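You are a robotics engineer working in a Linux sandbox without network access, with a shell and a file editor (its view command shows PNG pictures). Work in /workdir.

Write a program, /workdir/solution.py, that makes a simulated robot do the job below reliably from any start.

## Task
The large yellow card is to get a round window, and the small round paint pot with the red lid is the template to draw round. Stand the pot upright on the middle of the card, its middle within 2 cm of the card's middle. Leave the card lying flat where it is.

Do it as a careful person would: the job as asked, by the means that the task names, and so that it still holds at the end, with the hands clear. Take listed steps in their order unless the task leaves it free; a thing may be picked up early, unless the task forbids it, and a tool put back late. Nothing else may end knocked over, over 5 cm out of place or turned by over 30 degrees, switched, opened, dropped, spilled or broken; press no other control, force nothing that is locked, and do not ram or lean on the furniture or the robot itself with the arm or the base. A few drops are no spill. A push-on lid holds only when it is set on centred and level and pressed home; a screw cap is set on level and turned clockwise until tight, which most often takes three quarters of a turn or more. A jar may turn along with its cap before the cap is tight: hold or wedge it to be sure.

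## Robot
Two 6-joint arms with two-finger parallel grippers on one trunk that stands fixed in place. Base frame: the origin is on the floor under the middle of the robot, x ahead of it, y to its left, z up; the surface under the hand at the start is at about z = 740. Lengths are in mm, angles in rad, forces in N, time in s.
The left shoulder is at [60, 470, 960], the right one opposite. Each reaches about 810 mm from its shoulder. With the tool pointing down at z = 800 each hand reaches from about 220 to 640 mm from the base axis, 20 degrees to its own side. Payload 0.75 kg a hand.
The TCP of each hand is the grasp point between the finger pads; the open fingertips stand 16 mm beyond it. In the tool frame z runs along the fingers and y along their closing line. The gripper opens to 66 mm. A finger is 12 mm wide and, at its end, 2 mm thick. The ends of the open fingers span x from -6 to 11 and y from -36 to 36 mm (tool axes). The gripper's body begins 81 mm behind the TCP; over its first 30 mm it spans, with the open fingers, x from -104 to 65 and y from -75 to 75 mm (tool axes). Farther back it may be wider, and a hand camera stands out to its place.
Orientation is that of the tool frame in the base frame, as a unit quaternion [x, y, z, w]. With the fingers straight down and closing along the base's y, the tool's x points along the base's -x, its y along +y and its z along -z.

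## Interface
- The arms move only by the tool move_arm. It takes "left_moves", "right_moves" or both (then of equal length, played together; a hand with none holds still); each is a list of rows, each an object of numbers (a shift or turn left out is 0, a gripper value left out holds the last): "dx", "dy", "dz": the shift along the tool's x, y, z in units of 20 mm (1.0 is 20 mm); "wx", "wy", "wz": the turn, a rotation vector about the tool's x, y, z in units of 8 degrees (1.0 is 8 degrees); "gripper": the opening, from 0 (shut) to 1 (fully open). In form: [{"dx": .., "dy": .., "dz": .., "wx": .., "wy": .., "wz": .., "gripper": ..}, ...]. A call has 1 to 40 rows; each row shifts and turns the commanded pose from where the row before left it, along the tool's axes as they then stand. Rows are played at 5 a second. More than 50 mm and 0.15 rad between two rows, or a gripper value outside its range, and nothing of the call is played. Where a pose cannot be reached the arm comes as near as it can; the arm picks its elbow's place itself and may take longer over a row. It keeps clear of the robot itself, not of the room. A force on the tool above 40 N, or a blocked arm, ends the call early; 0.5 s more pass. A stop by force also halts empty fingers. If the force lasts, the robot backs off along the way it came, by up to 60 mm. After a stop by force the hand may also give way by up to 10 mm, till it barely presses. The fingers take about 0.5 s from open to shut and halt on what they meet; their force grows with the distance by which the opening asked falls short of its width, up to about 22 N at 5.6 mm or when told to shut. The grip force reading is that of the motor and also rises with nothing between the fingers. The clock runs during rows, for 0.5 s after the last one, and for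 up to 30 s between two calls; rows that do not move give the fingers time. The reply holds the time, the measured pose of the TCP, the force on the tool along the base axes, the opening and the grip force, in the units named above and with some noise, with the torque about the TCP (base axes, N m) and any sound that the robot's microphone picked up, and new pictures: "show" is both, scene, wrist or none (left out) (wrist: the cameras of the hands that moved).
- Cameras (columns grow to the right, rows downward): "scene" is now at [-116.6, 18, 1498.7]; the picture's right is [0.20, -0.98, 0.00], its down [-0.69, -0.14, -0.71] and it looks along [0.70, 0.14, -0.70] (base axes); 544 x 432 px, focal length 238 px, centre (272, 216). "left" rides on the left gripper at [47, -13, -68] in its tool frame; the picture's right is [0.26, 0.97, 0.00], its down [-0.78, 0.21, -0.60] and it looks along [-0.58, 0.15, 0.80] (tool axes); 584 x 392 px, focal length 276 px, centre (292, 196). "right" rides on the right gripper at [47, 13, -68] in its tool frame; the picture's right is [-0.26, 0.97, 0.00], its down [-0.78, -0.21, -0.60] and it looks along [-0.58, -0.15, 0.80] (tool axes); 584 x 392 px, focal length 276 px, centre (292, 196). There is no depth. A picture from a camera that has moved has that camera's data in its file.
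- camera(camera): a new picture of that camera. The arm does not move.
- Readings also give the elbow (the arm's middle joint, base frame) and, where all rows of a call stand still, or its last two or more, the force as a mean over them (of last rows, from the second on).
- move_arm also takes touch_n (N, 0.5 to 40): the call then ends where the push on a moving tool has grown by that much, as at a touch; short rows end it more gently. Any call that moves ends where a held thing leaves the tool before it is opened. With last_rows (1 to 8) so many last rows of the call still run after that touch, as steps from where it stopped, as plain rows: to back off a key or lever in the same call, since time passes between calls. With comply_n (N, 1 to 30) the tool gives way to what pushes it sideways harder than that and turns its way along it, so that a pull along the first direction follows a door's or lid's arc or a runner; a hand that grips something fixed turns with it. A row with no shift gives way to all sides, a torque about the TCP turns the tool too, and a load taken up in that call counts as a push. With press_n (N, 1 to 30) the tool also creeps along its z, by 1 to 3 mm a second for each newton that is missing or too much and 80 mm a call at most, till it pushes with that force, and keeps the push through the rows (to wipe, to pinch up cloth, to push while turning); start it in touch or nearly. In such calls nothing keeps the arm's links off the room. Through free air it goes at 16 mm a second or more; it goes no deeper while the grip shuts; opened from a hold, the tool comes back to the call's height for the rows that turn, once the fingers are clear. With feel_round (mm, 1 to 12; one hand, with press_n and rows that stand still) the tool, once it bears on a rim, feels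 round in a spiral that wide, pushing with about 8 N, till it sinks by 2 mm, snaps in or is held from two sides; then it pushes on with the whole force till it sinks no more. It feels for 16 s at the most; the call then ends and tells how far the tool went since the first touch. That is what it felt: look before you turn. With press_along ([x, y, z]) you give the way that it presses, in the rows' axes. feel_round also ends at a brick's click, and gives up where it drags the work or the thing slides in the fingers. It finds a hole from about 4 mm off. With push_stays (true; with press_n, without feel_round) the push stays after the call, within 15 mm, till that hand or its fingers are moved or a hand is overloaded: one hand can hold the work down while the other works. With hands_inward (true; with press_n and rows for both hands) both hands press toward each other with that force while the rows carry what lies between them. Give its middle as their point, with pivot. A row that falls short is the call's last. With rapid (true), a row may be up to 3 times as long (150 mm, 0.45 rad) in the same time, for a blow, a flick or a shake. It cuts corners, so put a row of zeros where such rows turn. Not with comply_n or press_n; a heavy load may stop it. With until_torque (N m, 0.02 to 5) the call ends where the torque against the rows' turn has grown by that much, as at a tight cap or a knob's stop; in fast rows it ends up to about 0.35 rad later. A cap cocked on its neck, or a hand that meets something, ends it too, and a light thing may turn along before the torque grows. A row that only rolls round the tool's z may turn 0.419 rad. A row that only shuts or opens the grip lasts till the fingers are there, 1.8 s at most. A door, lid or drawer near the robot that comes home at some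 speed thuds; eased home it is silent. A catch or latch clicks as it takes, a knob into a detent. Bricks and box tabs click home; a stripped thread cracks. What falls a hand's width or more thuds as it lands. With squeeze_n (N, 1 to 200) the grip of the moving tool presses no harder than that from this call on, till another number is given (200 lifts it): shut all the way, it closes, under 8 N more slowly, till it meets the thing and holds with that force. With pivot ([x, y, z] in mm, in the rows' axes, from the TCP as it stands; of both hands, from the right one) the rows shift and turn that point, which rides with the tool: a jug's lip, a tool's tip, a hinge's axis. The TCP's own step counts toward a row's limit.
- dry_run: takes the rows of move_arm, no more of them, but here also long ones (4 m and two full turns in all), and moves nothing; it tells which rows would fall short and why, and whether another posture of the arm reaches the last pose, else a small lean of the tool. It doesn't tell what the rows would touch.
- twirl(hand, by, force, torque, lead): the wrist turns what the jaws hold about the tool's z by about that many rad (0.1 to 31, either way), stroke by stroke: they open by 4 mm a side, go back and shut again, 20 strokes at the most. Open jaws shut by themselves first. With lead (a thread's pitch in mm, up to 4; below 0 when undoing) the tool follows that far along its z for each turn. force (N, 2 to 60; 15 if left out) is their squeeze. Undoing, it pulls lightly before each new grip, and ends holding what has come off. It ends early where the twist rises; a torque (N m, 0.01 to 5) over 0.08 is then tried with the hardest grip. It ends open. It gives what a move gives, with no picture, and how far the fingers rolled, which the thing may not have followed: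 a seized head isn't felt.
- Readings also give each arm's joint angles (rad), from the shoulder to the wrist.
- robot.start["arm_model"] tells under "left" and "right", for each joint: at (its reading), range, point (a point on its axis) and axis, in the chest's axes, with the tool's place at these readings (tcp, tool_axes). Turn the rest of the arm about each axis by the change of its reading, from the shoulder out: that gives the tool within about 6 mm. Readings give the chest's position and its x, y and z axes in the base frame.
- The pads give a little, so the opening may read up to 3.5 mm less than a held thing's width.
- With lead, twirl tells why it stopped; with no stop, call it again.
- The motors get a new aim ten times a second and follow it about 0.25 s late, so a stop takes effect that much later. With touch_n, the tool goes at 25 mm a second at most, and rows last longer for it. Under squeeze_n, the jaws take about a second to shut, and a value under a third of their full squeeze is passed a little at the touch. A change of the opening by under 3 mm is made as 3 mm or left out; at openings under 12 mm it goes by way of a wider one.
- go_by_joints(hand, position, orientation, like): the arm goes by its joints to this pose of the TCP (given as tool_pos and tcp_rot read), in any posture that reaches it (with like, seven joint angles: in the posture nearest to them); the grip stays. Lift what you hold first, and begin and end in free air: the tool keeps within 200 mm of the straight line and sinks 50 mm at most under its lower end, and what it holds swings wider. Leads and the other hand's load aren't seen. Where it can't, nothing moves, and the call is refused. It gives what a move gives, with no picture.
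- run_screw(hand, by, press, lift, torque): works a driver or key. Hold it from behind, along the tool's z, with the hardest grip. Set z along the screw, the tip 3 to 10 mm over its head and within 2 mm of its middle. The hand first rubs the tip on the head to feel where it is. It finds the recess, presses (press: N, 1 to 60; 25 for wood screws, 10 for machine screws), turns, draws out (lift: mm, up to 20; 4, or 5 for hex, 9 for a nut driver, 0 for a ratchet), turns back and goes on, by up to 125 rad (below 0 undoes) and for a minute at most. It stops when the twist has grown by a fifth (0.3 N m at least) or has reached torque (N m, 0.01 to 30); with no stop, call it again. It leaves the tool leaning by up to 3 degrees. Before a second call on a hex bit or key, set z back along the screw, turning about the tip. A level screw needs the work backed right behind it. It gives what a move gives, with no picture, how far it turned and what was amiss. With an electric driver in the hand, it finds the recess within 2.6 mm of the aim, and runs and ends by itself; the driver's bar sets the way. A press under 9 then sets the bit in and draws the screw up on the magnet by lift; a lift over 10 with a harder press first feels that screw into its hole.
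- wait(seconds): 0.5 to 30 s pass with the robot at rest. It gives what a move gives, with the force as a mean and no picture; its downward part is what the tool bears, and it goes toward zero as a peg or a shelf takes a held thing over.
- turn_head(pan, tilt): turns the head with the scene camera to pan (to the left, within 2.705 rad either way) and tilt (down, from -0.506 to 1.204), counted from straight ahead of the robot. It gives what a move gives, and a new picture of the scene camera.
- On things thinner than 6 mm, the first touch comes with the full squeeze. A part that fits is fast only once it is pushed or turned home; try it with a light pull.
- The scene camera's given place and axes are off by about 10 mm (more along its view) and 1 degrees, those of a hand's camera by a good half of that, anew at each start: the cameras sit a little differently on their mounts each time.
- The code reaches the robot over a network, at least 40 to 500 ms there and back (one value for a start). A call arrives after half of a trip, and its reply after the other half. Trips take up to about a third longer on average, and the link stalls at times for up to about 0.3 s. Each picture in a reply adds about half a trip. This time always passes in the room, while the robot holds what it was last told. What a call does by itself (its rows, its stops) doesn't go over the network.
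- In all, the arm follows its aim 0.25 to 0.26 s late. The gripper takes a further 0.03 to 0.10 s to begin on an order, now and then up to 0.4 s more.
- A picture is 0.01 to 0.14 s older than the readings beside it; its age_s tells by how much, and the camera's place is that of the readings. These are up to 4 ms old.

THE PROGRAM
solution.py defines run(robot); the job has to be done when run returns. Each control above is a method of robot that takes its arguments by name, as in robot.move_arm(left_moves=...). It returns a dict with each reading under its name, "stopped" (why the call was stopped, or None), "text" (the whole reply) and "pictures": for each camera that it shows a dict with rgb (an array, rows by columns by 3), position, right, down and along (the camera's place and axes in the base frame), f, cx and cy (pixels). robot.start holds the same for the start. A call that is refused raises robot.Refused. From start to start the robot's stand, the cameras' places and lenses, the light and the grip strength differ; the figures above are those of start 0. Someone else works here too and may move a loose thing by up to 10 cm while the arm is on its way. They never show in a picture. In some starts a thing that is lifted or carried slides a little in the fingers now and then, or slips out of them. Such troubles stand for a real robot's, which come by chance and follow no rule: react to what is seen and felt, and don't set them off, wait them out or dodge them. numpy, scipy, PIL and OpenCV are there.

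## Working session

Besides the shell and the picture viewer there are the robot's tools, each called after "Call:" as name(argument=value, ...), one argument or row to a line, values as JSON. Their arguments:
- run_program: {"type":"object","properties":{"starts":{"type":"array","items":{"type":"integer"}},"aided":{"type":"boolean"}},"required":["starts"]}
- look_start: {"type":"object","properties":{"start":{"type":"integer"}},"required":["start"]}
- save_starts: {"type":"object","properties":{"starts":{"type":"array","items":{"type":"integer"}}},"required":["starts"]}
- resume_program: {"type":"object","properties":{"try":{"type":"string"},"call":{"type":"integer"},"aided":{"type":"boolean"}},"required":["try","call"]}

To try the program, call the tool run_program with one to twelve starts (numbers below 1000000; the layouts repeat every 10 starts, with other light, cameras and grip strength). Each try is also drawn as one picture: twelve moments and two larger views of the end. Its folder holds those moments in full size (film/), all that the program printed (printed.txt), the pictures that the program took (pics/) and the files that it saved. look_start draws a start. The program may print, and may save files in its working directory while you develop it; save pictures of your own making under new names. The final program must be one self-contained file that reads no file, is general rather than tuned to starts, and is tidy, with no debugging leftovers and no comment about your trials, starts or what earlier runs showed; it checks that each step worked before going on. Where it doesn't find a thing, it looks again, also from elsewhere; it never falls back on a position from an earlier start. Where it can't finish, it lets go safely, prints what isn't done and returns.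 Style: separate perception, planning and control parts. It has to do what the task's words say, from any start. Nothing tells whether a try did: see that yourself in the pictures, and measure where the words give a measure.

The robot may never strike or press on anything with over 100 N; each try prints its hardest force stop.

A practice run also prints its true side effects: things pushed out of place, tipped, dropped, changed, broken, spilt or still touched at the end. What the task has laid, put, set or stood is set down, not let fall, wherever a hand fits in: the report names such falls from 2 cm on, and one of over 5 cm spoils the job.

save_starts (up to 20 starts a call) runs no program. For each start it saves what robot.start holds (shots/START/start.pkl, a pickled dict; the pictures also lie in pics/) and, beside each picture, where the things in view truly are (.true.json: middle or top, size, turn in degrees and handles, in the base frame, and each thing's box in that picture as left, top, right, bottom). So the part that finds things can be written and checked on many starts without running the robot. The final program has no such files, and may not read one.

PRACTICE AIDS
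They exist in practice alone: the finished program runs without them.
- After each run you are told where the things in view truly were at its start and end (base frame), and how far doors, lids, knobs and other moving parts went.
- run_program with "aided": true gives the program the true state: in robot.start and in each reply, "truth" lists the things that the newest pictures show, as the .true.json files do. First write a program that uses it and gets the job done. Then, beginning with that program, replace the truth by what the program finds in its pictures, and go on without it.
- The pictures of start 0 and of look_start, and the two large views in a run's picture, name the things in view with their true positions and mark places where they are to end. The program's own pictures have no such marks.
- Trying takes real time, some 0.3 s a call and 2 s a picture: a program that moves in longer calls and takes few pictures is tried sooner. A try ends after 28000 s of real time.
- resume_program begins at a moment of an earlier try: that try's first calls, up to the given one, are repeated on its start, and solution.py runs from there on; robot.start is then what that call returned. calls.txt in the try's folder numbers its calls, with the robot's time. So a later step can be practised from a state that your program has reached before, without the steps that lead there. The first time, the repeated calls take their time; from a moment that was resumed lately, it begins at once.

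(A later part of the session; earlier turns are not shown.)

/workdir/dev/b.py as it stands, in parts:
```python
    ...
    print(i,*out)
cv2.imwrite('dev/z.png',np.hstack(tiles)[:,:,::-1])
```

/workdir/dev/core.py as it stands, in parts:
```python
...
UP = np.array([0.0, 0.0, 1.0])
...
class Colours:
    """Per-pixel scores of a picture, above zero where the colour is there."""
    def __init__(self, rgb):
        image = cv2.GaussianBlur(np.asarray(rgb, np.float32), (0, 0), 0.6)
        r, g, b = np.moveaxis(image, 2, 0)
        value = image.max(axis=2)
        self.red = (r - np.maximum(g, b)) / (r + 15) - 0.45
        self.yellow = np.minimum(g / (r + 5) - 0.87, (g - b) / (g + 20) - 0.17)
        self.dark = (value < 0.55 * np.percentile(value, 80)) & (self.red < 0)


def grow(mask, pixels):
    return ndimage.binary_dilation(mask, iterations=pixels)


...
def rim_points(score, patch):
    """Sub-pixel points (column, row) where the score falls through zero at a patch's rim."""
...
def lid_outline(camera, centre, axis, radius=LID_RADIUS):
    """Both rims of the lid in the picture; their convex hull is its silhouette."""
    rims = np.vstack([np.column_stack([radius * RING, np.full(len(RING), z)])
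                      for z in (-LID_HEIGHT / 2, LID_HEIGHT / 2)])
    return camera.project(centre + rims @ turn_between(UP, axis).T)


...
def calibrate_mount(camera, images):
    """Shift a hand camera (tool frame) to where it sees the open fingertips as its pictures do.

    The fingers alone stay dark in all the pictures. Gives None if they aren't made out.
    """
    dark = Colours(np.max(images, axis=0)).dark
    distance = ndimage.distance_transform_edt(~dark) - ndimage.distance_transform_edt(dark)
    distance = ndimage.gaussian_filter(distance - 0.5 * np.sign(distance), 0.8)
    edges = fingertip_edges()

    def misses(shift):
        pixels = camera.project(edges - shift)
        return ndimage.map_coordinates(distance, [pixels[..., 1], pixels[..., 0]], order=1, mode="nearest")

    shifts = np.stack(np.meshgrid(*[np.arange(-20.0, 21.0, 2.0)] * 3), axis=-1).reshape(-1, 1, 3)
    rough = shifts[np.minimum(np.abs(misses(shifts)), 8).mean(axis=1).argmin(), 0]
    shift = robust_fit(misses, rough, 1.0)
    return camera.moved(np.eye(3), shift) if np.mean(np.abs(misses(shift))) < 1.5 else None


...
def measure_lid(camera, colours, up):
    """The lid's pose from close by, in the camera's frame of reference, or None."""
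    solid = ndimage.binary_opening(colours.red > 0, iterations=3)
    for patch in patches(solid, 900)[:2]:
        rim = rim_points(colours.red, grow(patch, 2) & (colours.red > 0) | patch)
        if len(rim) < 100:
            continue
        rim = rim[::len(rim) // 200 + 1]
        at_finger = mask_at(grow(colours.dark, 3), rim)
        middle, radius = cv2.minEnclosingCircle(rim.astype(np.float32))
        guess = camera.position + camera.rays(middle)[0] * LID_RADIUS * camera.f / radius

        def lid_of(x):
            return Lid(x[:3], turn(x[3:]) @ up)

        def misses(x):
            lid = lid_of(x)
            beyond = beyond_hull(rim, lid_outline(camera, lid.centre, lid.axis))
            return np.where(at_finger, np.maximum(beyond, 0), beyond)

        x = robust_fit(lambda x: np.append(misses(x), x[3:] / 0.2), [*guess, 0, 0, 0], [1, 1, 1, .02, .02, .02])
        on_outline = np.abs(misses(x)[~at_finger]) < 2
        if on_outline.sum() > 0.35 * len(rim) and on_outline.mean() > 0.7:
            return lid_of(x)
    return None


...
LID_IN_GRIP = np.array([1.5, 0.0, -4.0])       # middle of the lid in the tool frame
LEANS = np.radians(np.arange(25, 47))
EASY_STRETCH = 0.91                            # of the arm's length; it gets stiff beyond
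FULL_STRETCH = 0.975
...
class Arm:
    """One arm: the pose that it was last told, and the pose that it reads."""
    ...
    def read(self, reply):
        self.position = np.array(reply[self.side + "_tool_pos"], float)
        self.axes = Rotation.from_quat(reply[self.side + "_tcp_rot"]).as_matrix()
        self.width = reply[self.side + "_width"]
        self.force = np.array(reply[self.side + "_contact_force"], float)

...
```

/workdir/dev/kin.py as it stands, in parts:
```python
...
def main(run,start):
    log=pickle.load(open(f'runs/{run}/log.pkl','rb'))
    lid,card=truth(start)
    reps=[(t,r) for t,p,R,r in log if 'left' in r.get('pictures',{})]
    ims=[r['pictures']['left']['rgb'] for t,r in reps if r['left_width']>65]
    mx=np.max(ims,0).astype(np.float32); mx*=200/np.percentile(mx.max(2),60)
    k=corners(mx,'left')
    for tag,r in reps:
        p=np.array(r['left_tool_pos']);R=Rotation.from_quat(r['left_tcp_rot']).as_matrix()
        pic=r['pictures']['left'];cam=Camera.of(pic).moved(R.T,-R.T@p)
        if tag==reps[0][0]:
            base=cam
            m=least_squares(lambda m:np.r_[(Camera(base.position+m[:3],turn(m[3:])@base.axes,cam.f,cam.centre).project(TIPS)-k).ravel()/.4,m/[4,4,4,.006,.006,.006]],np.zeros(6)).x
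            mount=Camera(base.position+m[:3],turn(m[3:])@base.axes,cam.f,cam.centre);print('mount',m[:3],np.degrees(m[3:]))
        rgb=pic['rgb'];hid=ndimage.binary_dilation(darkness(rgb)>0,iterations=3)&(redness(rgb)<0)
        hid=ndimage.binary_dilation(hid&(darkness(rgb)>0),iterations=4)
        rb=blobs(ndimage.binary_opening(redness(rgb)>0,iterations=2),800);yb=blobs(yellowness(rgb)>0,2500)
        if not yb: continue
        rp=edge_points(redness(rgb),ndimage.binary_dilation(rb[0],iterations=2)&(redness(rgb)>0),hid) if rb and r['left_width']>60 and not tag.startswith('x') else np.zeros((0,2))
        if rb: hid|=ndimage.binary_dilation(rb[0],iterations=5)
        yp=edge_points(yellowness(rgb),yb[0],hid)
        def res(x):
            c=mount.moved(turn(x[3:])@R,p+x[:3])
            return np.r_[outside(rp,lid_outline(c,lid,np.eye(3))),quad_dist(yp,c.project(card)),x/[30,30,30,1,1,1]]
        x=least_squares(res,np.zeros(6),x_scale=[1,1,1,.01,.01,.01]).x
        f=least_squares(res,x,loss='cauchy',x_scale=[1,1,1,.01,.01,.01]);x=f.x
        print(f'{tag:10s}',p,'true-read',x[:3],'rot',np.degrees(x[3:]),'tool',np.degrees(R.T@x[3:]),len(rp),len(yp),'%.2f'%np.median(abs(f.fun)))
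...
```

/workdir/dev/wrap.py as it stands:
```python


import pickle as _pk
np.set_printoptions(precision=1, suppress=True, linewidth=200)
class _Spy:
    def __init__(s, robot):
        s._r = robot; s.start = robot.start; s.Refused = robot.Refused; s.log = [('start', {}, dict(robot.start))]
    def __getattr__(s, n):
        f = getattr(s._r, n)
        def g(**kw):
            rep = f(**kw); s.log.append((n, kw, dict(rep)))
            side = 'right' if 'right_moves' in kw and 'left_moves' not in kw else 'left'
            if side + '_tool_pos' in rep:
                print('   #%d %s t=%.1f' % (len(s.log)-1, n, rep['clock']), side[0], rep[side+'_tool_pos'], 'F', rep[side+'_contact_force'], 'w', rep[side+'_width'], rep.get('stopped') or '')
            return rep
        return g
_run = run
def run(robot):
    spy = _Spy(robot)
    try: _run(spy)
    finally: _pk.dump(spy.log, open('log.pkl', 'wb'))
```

Call:
run_program(
  starts=[0],
  aided=true,
)

```text
start 0: the program crashed; ended at 30 s after 22 calls; force stops 0; side effects: none; picture: runs/005_start0/film.png
truly, at the start (base frame, mm): paint pot middle [430.0, 10.0, 760.0], turned -90.0 degrees; perforated card middle [643.0, 146.0, 744.0], its own corners [[572.0, 249.0, 742.0], [564.0, 50.0, 742.0], [714.0, 44.0, 742.0], [722.0, 243.0, 742.0]], 100% lying open; paint pot lid middle [430.0, 10.0, 776.0], turned -90.0 degrees; paper strip middle [550.0, -114.0, 740.0], its own corners [[452.0, -78.0, 740.0], [645.0, -160.0, 740.0], [649.0, -151.0, 740.0], [456.0, -69.0, 740.0]], 100% lying open; paper folding stick middle [535.0, -225.0, 743.0], turned -4.0 degrees; steel ruler middle [651.0, 321.0, 742.0], turned 179.0 degrees; cutting mat middle [650.0, 150.0, 741.0], turned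 -90.0 degrees; glue stick cap middle [655.0, -215.0, 816.0], turned -90.0 degrees; wooden gift tag middle [515.0, -350.0, 741.0], turned -96.0 degrees; glue stick middle [655.0, -215.0, 778.0], turned -90.0 degrees; eraser middle [650.0, -290.0, 745.0], turned -22.0 degrees; perforated card middle [545.0, 585.0, 742.0], its own corners [[467.0, 682.0, 740.0], [474.0, 483.0, 740.0], [623.0, 488.0, 740.0], [616.0, 687.0, 740.0]], 100% lying open; wooden gift tag middle [510.0, -445.0, 741.0], turned -85.0 degrees
truly, at the end (base frame, mm): paint pot middle [430.0, 10.0, 760.0], turned -90.0 degrees; perforated card middle [643.0, 146.0, 744.0], its own corners [[572.0, 249.0, 742.0], [564.0, 50.0, 742.0], [714.0, 44.0, 742.0], [722.0, 243.0, 742.0]], 100% lying open; paper strip middle [550.0, -114.0, 740.0], its own corners [[452.0, -78.0, 740.0], [645.0, -160.0, 740.0], [649.0, -151.0, 740.0], [456.0, -69.0, 740.0]], 100% lying open; paint pot lid middle [430.0, 10.0, 776.0], turned -90.0 degrees; paper folding stick middle [535.0, -225.0, 743.0], turned -4.0 degrees; glue stick cap middle [655.0, -215.0, 816.0], turned -90.0 degrees; glue stick middle [655.0, -215.0, 778.0], turned -90.0 degrees; cutting mat middle [650.0, 150.0, 741.0], turned -90.0 degrees; eraser middle [650.0, -290.0, 745.0], turned -22.0 degrees; thanks stamp middle [755.0, -228.0, 768.0], turned -71.0 degrees; wooden gift tag middle [515.0, -350.0, 741.0], turned -96.0 degrees; for you stamp middle [778.0, -297.0, 768.0], turned -114.0 degrees; red ink pad lid middle [848.0, -235.0, 755.0], turned to -0.0 degrees (shut 0.0, open 120.0); wooden gift tag middle [510.0, -445.0, 741.0], turned -85.0 degrees; red ink pad middle [852.0, -235.0, 746.0], turned -90.0 degrees; corner rounder middle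 [888.0, 40.0, 755.0], turned -90.0 degrees
truly, parts that move: red ink pad lid turns from 0 (shut) to 120 (open) degrees: -0 at the start, -0 to -0 on the way, -0 at the end
.7, 6.1, 3.8] w 66.0 
   #2 move_arm t=4.9 l [302.1, 367.9, 1018.7] F [11.6, -6.4, 3.9] w 66.0 
   #3 move_arm t=5.8 l [301.8, 368.3, 1018.7] F [12.7, -7.2, 2.5] w 66.0 
   #4 turn_head t=7.2 l [301.6, 368.4, 1018.5] F [11.5, -5.8, 2.7] w 66.0 
[449.2 -12.2 776. ] Card(centre=array([665.7, 125.4, 740. ]), yaw=np.float64(1.5477331428488426), size=array([196.8, 147.2]))
   #5 move_arm t=10.8 l [400.0, 55.0, 906.7] F [-11.3, 14.2, -0.5] w 66.0 
   #6 move_arm t=11.7 l [400.1, 54.5, 906.9] F [-10.7, 14.0, 0.6] w 66.0 
mount [-0.5  6.   0.9]
150 lid tool [ -6.3 -12.7 142.4] axis [3.9 2.7] vy 5.1 base [436.6   7.8 776.7]
lean 39.0 roll -7.068046924780465
   #8 move_arm t=14.6 l [414.9, 19.3, 820.1] F [-0.7, 1.4, 4.1] w 66.0 
   #9 move_arm t=15.4 l [411.5, 16.9, 814.6] F [2.3, -4.0, 4.6] w 66.0 
   #10 move_arm t=16.3 l [411.3, 17.0, 814.2] F [2.5, -3.2, 4.5] w 66.0 
50 lid tool [ 8.8 11.9 44.8] axis [3.5 3. ] vy -0.3 base [437.3  18.9 774.8]
   #11 move_arm t=17.6 l [410.8, 30.6, 802.3] F [6.9, -12.5, -3.9] w 66.0 
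   #12 move_arm t=18.4 l [409.9, 32.3, 803.3] F [7.2, -11.6, -10.1] w 66.0 
   #13 move_arm t=19.3 l [409.4, 33.9, 803.5] F [1.3, -1.1, -9.3] w 66.0 
   #14 move_arm t=20.2 l [411.1, 31.4, 807.2] F [-2.0, 6.0, -5.5] w 66.0 
   #15 move_arm t=21.1 l [411.1, 30.7, 807.6] F [-1.7, 5.1, -6.1] w 66.0 
50 lid tool [-2.  -1.8 43.6] axis [3.3 3. ] vy 0.8 base [437.6  18.3 775.2]
   #16 move_arm t=22.5 l [428.3, 26.4, 793.5] F [-8.5, 12.3, 7.3] w 66.0 
   #17 move_arm t=23.4 l [430.1, 23.5, 790.1] F [-8.2, 13.6, 7.0] w 66.0 
   #18 move_arm t=24.3 l [428.4, 21.8, 790.0] F [-8.0, 14.7, 6.2] w 66.0 
   #19 move_arm t=25.2 l [428.0, 21.1, 790.2] F [-7.1, 12.8, 5.4] w 66.0 
22 lid tool [-81.7 -14.1 127.2] axis [13.8 -9.7] vy -7.6 base [559.7 -54.4 788.3]
   #20 move_arm t=28.3 l [546.9, -46.7, 801.4] F [-22.4, 28.4, 4.3] w 66.0 
   #21 move_arm t=29.2 l [548.2, -47.5, 799.3] F [-23.6, 28.8, 5.4] w 66.0 
   #22 move_arm t=30.1 l [548.4, -47.6, 799.4] F [-22.4, 26.5, 3.4] w 66.0 
22 no lid
Traceback (most recent call last):
  File "solution.py", line 460, in run
    try: _run(spy)
         ~~~~^^^^^
  File "solution.py", line 413, in run
    off = lid.centre - LID_IN_GRIP
          ^^^^^^^^^^
AttributeError: 'NoneType' object has no attribute 'centre'
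```

```bash
cd /workdir; cat > dev/dump.py <<'E'
import pickle,sys,cv2,numpy as np
run=sys.argv[1];cols=int(sys.argv[2]);ids=[int(a) for a in sys.argv[3:]]
log=pickle.load(open(f'runs/{run}/log.pkl','rb'))
ims=[]
for i,(n,kw,r) in enumerate(log):
    for c,p in (r.get('pictures') or {}).items():
        if (ids and i not in ids) or i==0: continue
        im=np.ascontiguousarray(p['rgb'][:,:,::-1]);o=np.zeros((400,584,3),np.uint8);o[:min(400,im.shape[0]),:im.shape[1]]=im[:400]
        cv2.putText(o,f'#{i} {c}',(4,390),0,0.6,(0,255,255),2);ims.append(o)
while len(ims)%cols: ims.append(ims[0]*0)
cv2.imwrite('dev/z.png',np.vstack([np.hstack(ims[r:r+cols]) for r in range(0,len(ims),cols)]))
E
python3 dev/dump.py 005_start0 2 6 7 15 19
```

```text
(no output)
```

View /workdir/dev/z.png

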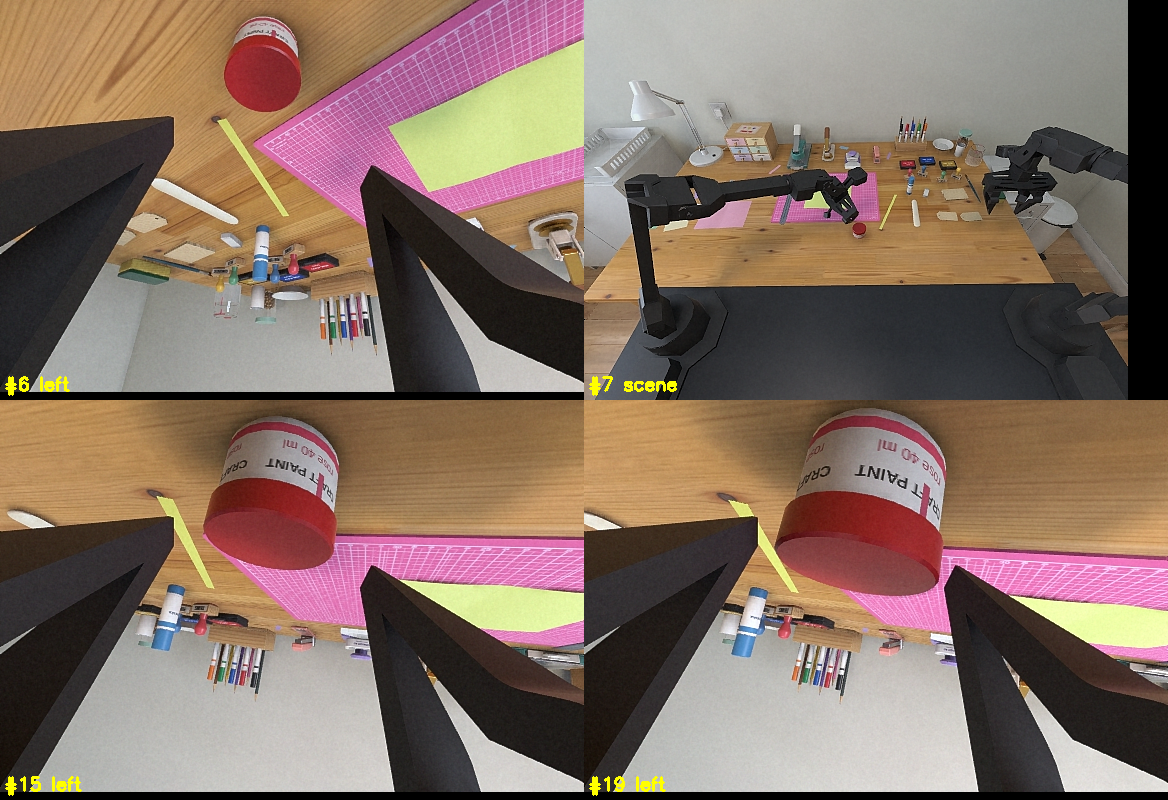

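```bash
cd /workdir; python3 - <<'E'
s=open('dev/core.py').read()
s=s.replace('''        self.red = (r - np.maximum(g, b)) / (r + 15) - 0.45
''','''        chroma = r - np.minimum(g, b)
        self.red = np.minimum.reduce([0.24 * chroma - (g - b), 0.27 * chroma + (g - b), 0.5 * (chroma - 0.22 * r - 14)])
''').replace("EASY_STRETCH = 0.91 ","EASY_STRETCH = 0.925")
open('dev/core.py','w').write(s)
E
cat > dev/t2.py <<'E'
import sys,pickle,json,time
sys.path.insert(0,'dev')
from core import *
np.set_printoptions(precision=1,suppress=True,linewidth=200)
run=sys.argv[1];ids=[int(a) for a in sys.argv[2:]]
log=pickle.load(open(f'runs/{run}/log.pkl','rb'))
class Rb: start=log[0][2]
L=Arm(Rb,'left');ims=[]
L.mount=calibrate_mount(L.given_mount,[r['pictures']['left']['rgb'] for n,k,r in log if 'left' in (r.get('pictures') or {}) and r.get('left_width',0)>65][:3])
for i,(n,kw,r) in enumerate(log):
    if 'left' in (r.get('pictures') or {}) and (not ids or i in ids):
        L.read(r);rgb=r['pictures']['left']['rgb'];col=Colours(rgb);lid=measure_lid(L.mount,col,L.axes.T@UP)
        print(i,lid and (lid.centre,np.degrees(L.axes@lid.axis)))
        im=np.ascontiguousarray(rgb[:,:,::-1]);m=(col.red>0).astype(np.uint8)
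        cv2.drawContours(im,cv2.findContours(m,cv2.RETR_LIST,cv2.CHAIN_APPROX_NONE)[0],-1,(255,255,0),1)
        if lid: cv2.polylines(im,[cv2.convexHull(np.rint(lid_outline(L.mount,lid.centre,lid.axis)*8).astype(np.int32))],True,(0,255,0),1,cv2.LINE_AA,3)
        cv2.putText(im,f'#{i}',(4,280),0,0.6,(0,255,255),2);ims.append(im[:290])
while len(ims)%3: ims.append(ims[0]*0)
cv2.imwrite('dev/z.png',np.vstack([np.hstack(ims[r:r+3]) for r in range(0,len(ims),3)]))
E
python3 dev/t2.py 005_start0 6 15 19| sed 's/array//g'; python3 dev/t1.py | sed 's/array//g' | cut -c1-60 | head -20
```

```text
6 (([ -5.7, -12.5, 140.4]), ([ 3.5,  2.6, 57.1]))
15 (([-1.7, -1.8, 42.7]), ([ 3.1,  3.2, 57.1]))
19 (([ 2.5,  0.4, 16.2]), ([ 3. ,  3.1, 57.1]))
0 None (([674.4, 126.5, 740. ]), ([197.6, 148.2])) 0.13
1 None None 0.19
2 None None 0.06
3 None (([661.6, 151.4, 740. ]), ([197.6, 145.9])) 0.15
4 None None 0.17
5 [354.3 -25.1 776. ] (([561.9, 113.8, 740. ]), ([193.1, 140
6 None (([631.3, 143. , 740. ]), ([192.4, 140.7])) 0.13
7 None (([591.1, 147.7, 740. ]), ([189.3, 139.9])) 0.19
8 None (([595.3,  97.2, 740. ]), ([190.9, 139.1])) 0.11
9 None (([638.8, 146.2, 740. ]), ([194.1, 141.7])) 0.18
10 None None 0.13
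11 None (([628.4, 149.1, 740. ]), ([196.7, 147.5])) 0.12
12 None None 0.10
13 None (([653.6, 155.4, 740. ]), ([189.4, 139.7])) 0.15
14 None (([561.8, 117.4, 740. ]), ([190.4, 139.7])) 0.16
15 [353.8 -54.4 776. ] (([561.8,  76.3, 740. ]), ([191.1, 13
16 None (([630.5, 141.9, 740. ]), ([192.9, 142.1])) 0.14
17 None (([603.4, 134.8, 740. ]), ([194.8, 146.5])) 0.15
18 None None 0.17
19 None None 0.15
```

View /workdir/dev/z.png

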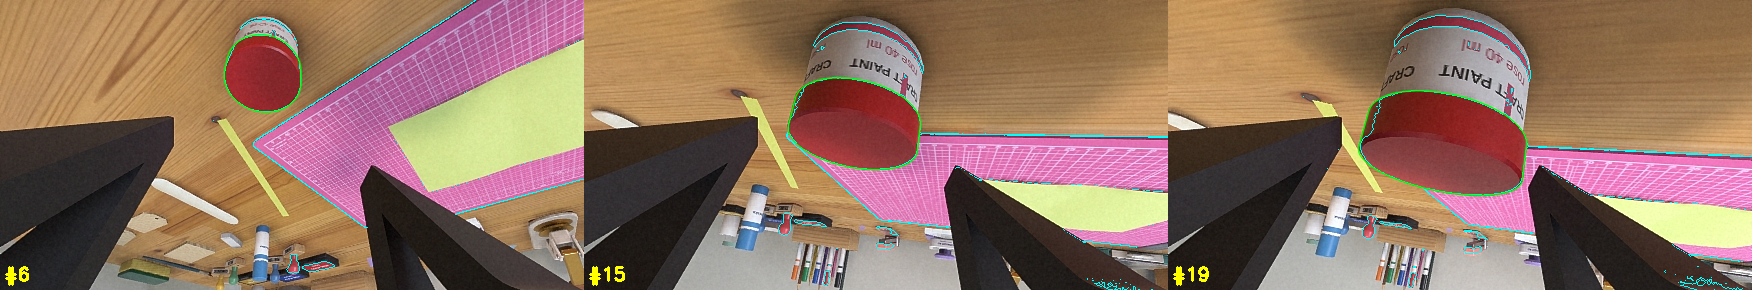

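```bash
cd /workdir; python3 - <<'E'
s=open('dev/core.py').read()
a=s.index('        chroma = r - np.minimum(g, b)'); b=s.index('        self.yellow =')
s=s[:a]+'''        chroma = r - np.minimum(g, b)
        self.red = r - np.maximum(g, b) - 0.45 * (r + 15)
        red_hue = np.minimum(0.24 * chroma - (g - b), 0.27 * chroma + (g - b))
        self.glossy_red = np.maximum(self.red, np.minimum(red_hue, 0.5 * (chroma - 0.22 * r - 14)))
'''+s[b:]
s=s.replace('''    solid = ndimage.binary_opening(colours.red > 0, iterations=3)''','''    red = colours.glossy_red
    solid = ndimage.binary_opening(red > 0, iterations=3)''')
s=s.replace("rim_points(colours.red, grow(patch, 2) & (colours.red > 0) | patch)","rim_points(red, grow(patch, 2) & (red > 0) | patch)")
open('dev/core.py','w').write(s)
s=open('dev/e2.py').read()
s=s.replace("        off = lid.centre - LID_IN_GRIP\n","        off = lid.centre - LID_IN_GRIP\n        if abs(off[2] - s) > 20: return\n")
open('dev/e2.py','w').write(s)
E
sed -i 's/col.red>0/col.glossy_red>0/' dev/t2.py; python3 dev/t2.py 005_start0 6 15 19| sed 's/array//g'; cat dev/core.py dev/e2.py dev/wrap.py > solution.py
```

```text
6 (([ -5.7, -12.5, 140.4]), ([ 3.5,  2.6, 57.1]))
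15 (([-1.7, -1.8, 42.7]), ([ 3. ,  3.1, 57.1]))
19 (([ 2.5,  0.5, 16.1]), ([ 3. ,  3.1, 57.1]))
```

Call:
run_program(
  starts=[0],
  aided=true,
)

```text
start 0: the program ran to its end; ended at 76 s after 63 calls; force stops 0; side effects: none; picture: runs/006_start0/film.png
truly, at the start (base frame, mm): paint pot middle [430.0, 10.0, 760.0], turned -90.0 degrees; perforated card middle [643.0, 146.0, 744.0], its own corners [[572.0, 249.0, 742.0], [564.0, 50.0, 742.0], [714.0, 44.0, 742.0], [722.0, 243.0, 742.0]], 100% lying open; paint pot lid middle [430.0, 10.0, 776.0], turned -90.0 degrees; paper strip middle [550.0, -114.0, 740.0], its own corners [[452.0, -78.0, 740.0], [645.0, -160.0, 740.0], [649.0, -151.0, 740.0], [456.0, -69.0, 740.0]], 100% lying open; paper folding stick middle [535.0, -225.0, 743.0], turned -4.0 degrees; steel ruler middle [651.0, 321.0, 742.0], turned 179.0 degrees; cutting mat middle [650.0, 150.0, 741.0], turned -90.0 degrees; glue stick cap middle [655.0, -215.0, 816.0], turned -90.0 degrees; wooden gift tag middle [515.0, -350.0, 741.0], turned -96.0 degrees; glue stick middle [655.0, -215.0, 778.0], turned -90.0 degrees; eraser middle [650.0, -290.0, 745.0], turned -22.0 degrees; perforated card middle [545.0, 585.0, 742.0], its own corners [[467.0, 682.0, 740.0], [474.0, 483.0, 740.0], [623.0, 488.0, 740.0], [616.0, 687.0, 740.0]], 100% lying open; wooden gift tag middle [510.0, -445.0, 741.0], turned -85.0 degrees
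truly, at the end (base frame, mm): paint pot middle [652.0, 142.0, 762.0], turned -80.0 degrees; perforated card middle [642.0, 146.0, 743.0], its own corners [[571.0, 249.0, 742.0], [563.0, 50.0, 742.0], [713.0, 44.0, 742.0], [721.0, 243.0, 742.0]], 100% lying open; wooden gift tag middle [515.0, -350.0, 741.0], turned -96.0 degrees; wooden gift tag middle [510.0, -445.0, 741.0], turned -85.0 degrees; paper folding stick middle [535.0, -225.0, 743.0], turned -4.0 degrees; perforated card middle [545.0, 585.0, 742.0], its own corners [[467.0, 682.0, 740.0], [474.0, 483.0, 740.0], [623.0, 488.0, 740.0], [616.0, 687.0, 740.0]], 100% lying open; glue stick cap middle [655.0, -215.0, 816.0], turned -90.0 degrees; wooden plaque middle [640.0, -415.0, 743.0], turned -86.0 degrees; steel ruler middle [651.0, 321.0, 742.0], turned 179.0 degrees
truly, parts that move: corner rounder button slides from 0 (shut) to 8 (open) mm: -0 at the start, -0 to -0 on the way, -0 at the end; stapler arm turns from 0 (shut) to 10 (open) degrees: -0 at the start, -0 to -0 on the way, -0 at the end; punch drawer slides from 0 (shut) to 92 (open) mm: 0 at the start, 0 to 0 on the way, 0 at the end; circle punch ram slides from 0 (shut) to 4 (open) mm: -0 at the start, -0 to -0 on the way, -0 at the end; embosser lever turns from 0 (shut) to 28 (open) degrees: -0 at the start, -0 to -0 on the way, -0 at the end; embosser upper die slides from 0 (shut) to 4 (open) mm: -0 at the start, -0 to -0 on the way, -0 at the end
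F [-23.5, 11.1, 2.3] w 48.1 
   #42 move_arm t=52.2 l [656.4, 148.9, 804.2] F [-21.9, 10.5, 3.2] w 48.1 
hover lid tool [ 3.9 -0.  -7.8] axis [3.9 4.4] vy 1.0 base [649.1 151.8 808.1]
   #44 move_arm t=53.9 l [655.4, 149.5, 787.7] F [-24.4, 13.2, 5.0] w 48.1 
   #45 move_arm t=54.8 l [656.3, 149.1, 787.8] F [-14.6, 6.7, 4.2] w 48.1 
aim [657.5 149.1 787.4] err [-1.2 -0.   0.4]
   #46 move_arm t=55.7 l [656.1, 149.4, 782.8] F [-16.2, 8.3, 4.4] w 48.1 
aim [657.5 149.1 784.4] err [-1.4  0.3 -1.6]
   #47 move_arm t=56.6 l [656.6, 149.0, 779.9] F [-25.4, 13.2, 4.6] w 48.1 
aim [657.5 149.1 781.4] err [-0.9 -0.1 -1.5]
   #48 move_arm t=57.5 l [656.8, 149.0, 778.2] F [-19.2, 10.6, 5.5] w 48.1 
aim [657.5 149.1 778.4] err [-0.7 -0.1 -0.2]
   #49 move_arm t=58.4 l [657.4, 148.4, 778.1] F [-22.2, 12.6, 7.1] w 48.1 
aim [657.5 149.1 775.4] err [-0.1 -0.7  2.7]
   #50 move_arm t=59.3 l [658.9, 148.2, 777.8] F [-22.4, 13.0, 9.3] w 48.1 
aim [657.5 149.1 772.4] err [ 1.4 -0.9  5.4]
   #51 move_arm t=60.2 l [659.8, 147.5, 777.8] F [-22.4, 11.6, 9.6] w 48.1 
aim [657.5 149.1 769.4] err [ 2.3 -1.6  8.4]
   #52 move_arm t=61.0 l [660.8, 147.0, 777.9] F [-18.4, 9.1, 11.0] w 48.1 
aim [657.5 149.1 766.4] err [ 3.3 -2.1 11.5]
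   #53 move_arm t=61.9 l [662.0, 146.3, 777.9] F [-0.4, -0.4, 10.6] w 48.1 
aim [657.5 149.1 763.4] err [ 4.5 -2.8 14.5]
   #54 move_arm t=62.8 l [662.2, 146.2, 777.8] F [-0.7, 0.0, 10.7] w 48.1 
down no lid
   #55 move_arm t=63.9 l [662.9, 146.0, 778.4] F [-27.4, 14.4, 4.2] w 48.1 
   #56 move_arm t=65.2 l [662.9, 145.6, 778.4] F [-9.3, 4.4, 3.8] w 66.0 
   #57 move_arm t=66.1 l [663.0, 145.6, 778.4] F [-8.7, 5.1, 3.1] w 66.0 
open lid tool [ 4.   0.5 -6.6] axis [1.9 4.1] vy 0.1 base [656.6 148.7 781.6]
   #58 move_arm t=68.2 l [629.5, 163.9, 804.8] F [24.5, -14.0, -7.1] w 66.0 
   #59 move_arm t=69.0 l [629.1, 164.1, 805.0] F [24.3, -12.5, -7.6] w 66.0 
back60 lid tool [-15.3  -2.   39.6] axis [0.9 5. ] vy 0.6 base [659.9 149.7 779.4]
   #60 move_arm t=70.7 l [566.7, 194.8, 869.4] F [19.7, -9.2, -3.8] w 66.0 
   #61 move_arm t=71.6 l [566.3, 194.9, 869.4] F [17.4, -9.6, -4.9] w 66.0 
back150 lid tool [-39.9  -3.5 137.3] axis [0.6 5. ] vy 0.5 base [664.  152.3 774. ]
   #62 move_arm t=75.0 l [302.0, 367.7, 1013.8] F [12.0, -6.9, 1.9] w 66.0 
   #63 turn_head t=76.2 l [301.4, 367.7, 1013.6] F [10.8, -5.3, 1.2] w 66.0 
(array([674.6, 122. , 776. ]), Card(centre=array([664.7, 125.5, 740. ]), yaw=np.float64(1.5501341291154973), size=array([196.8, 146.7])))
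```

```bash
cd /workdir; sed -n '7,56p' runs/006_start0/printed.txt | cut -c1-130; python3 dev/dump.py 006_start0 3 $(python3 -c "
import pickle
log=pickle.load(open('runs/006_start0/log.pkl','rb'))
print(*[i for i,(n,k,r) in enumerate(log) if r.get('pictures')][-12:][:9])")
```

```text
   #6 move_arm t=11.8 l [400.4, 54.4, 907.6] F [-11.4, 14.5, -1.1] w 66.0 
mount [-0.5  6.   0.9]
150 lid tool [ -4.5 -13.3 141.1] axis [3.3 2.6] vy 4.7 base [434.4   8.8 777.7]
lean 35.0 roll -7.05786137804239
   #8 move_arm t=14.6 l [417.3, 22.3, 824.1] F [1.5, -2.4, 5.8] w 66.0 
   #9 move_arm t=15.4 l [412.7, 21.0, 816.7] F [3.4, -3.9, 6.3] w 66.0 
   #10 move_arm t=16.4 l [412.4, 21.1, 816.2] F [2.0, -3.2, 5.3] w 66.0 
50 lid tool [ 5.   8.5 45.8] axis [2.9 3.3] vy 0.6 base [436.9  16.8 776.5]
   #11 move_arm t=17.4 l [415.6, 29.2, 811.4] F [5.5, -10.4, -0.5] w 66.0 
   #12 move_arm t=18.2 l [414.7, 29.6, 810.7] F [6.7, -10.2, -5.5] w 66.0 
   #13 move_arm t=19.1 l [413.0, 32.2, 808.4] F [7.9, -14.9, -9.6] w 66.0 
   #14 move_arm t=20.0 l [411.9, 34.5, 807.6] F [-1.7, 3.3, -8.3] w 66.0 
   #15 move_arm t=20.9 l [412.2, 34.3, 808.1] F [-0.6, 1.7, -8.4] w 66.0 
50 lid tool [-8.8 -3.  43.1] axis [2.5 3.5] vy 1.6 base [437.7  16.4 776.9]
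   #16 move_arm t=21.9 l [414.5, 31.7, 810.4] F [-1.6, 1.1, 0.7] w 66.0 
   #17 move_arm t=22.8 l [415.1, 30.5, 811.6] F [-5.5, 10.4, -2.7] w 66.0 
   #18 move_arm t=23.7 l [415.2, 30.6, 812.8] F [-5.6, 7.4, -4.7] w 66.0 
   #19 move_arm t=24.6 l [416.6, 28.5, 815.8] F [-5.5, 7.5, -4.2] w 66.0 
   #20 move_arm t=25.5 l [417.0, 28.0, 816.6] F [-4.4, 8.2, -3.9] w 66.0 
50 lid tool [ 3.3 -0.8 46.2] axis [2.8 3.4] vy 1.3 base [437.2  16.1 776.7]
   #21 move_arm t=26.9 l [428.4, 24.4, 795.2] F [-10.1, 13.0, 5.6] w 66.0 
   #22 move_arm t=27.8 l [431.3, 20.8, 791.9] F [-9.9, 14.4, 5.0] w 66.0 
   #23 move_arm t=28.7 l [431.3, 20.1, 792.2] F [-7.8, 12.5, 4.0] w 66.0 
   #24 move_arm t=29.6 l [430.0, 18.2, 792.3] F [3.5, -1.9, 2.3] w 66.0 
   #25 move_arm t=30.5 l [429.9, 18.3, 792.1] F [2.9, -2.1, 1.8] w 66.0 
22 lid tool [ 2.5  1.5 16.4] axis [2.4 3. ] vy 0.3 base [437.2  15.8 777.4]
   #26 move_arm t=31.7 l [440.5, 18.1, 777.7] F [-10.6, 13.0, 6.5] w 66.0 
   #27 move_arm t=32.6 l [442.9, 14.7, 774.6] F [-9.4, 15.3, 6.0] w 66.0 
   #28 move_arm t=33.5 l [441.0, 12.4, 775.0] F [-7.5, 13.7, 4.9] w 66.0 
   #29 move_arm t=34.4 l [441.0, 12.3, 775.1] F [-8.5, 12.4, 5.8] w 66.0 
0 lid tool [ 3.1  0.5 -6.8] axis [3.1 3. ] vy 0.7 base [435.6  16.  778.8]
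   #30 move_arm t=36.3 l [441.0, 11.9, 775.2] F [-5.1, 8.1, 2.5] w 48.1 
   #31 move_arm t=37.2 l [440.9, 12.0, 775.4] F [-4.8, 7.6, 3.9] w 48.1 
held lid tool [ 3.7  0.3 -7.7] axis [3.6 2.6] vy 0.3 base [434.5  16.1 779.4]
   #32 move_arm t=39.1 l [437.6, 16.2, 786.2] F [11.4, -16.4, -11.2] w 48.1 
   #33 move_arm t=40.1 l [438.6, 17.0, 792.3] F [-1.8, 2.4, -10.4] w 48.1 
   #34 move_arm t=41.0 l [438.6, 16.5, 792.9] F [-0.3, 0.9, -10.1] w 48.1 
lifted lid tool [ 3.7  0.3 -7.7] axis [4.7 0.5] vy 0.2 base [432.3  20.6 796.9]
   #35 move_arm t=43.1 l [504.6, 50.7, 811.0] F [-8.8, 7.4, -1.4] w 48.1 
   #36 move_arm t=44.0 l [505.3, 50.6, 811.7] F [-7.2, 7.0, -1.9] w 48.1 
carry0.3 lid tool [ 3.5 -0.6 -7.5] axis [3.5 5.7] vy 1.9 base [498.6  53.5 815.7]
   #37 move_arm t=45.8 l [563.5, 80.1, 825.5] F [-17.9, 13.1, 3.2] w 48.1 
   #38 move_arm t=46.7 l [564.0, 80.1, 825.6] F [-13.8, 10.4, 2.2] w 48.1 
carry0.6 lid tool [ 3.9 -0.1 -8. ] axis [2.6 5.6] vy 1.0 base [557.   83.7 829.7]
   #39 move_arm t=49.4 l [655.7, 149.0, 804.1] F [-26.3, 12.9, 3.1] w 48.1 
   #40 move_arm t=50.3 l [656.0, 149.0, 804.2] F [-26.6, 11.8, 2.6] w 48.1 
carry1.0 lid tool [ 4.1 -0.2 -8.1] axis [4.4 4.7] vy 1.5 base [648.3 151.8 808.2]
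   #41 move_arm t=51.3 l [656.2, 149.0, 804.3] F [-23.5, 11.1, 2.3] w 48.1 
   #42 move_arm t=52.2 l [656.4, 148.9, 804.2] F [-21.9, 10.5, 3.2] w 48.1 
hover lid tool [ 3.9 -0.  -7.8] axis [3.9 4.4] vy 1.0 base [649.1 151.8 808.1]
```

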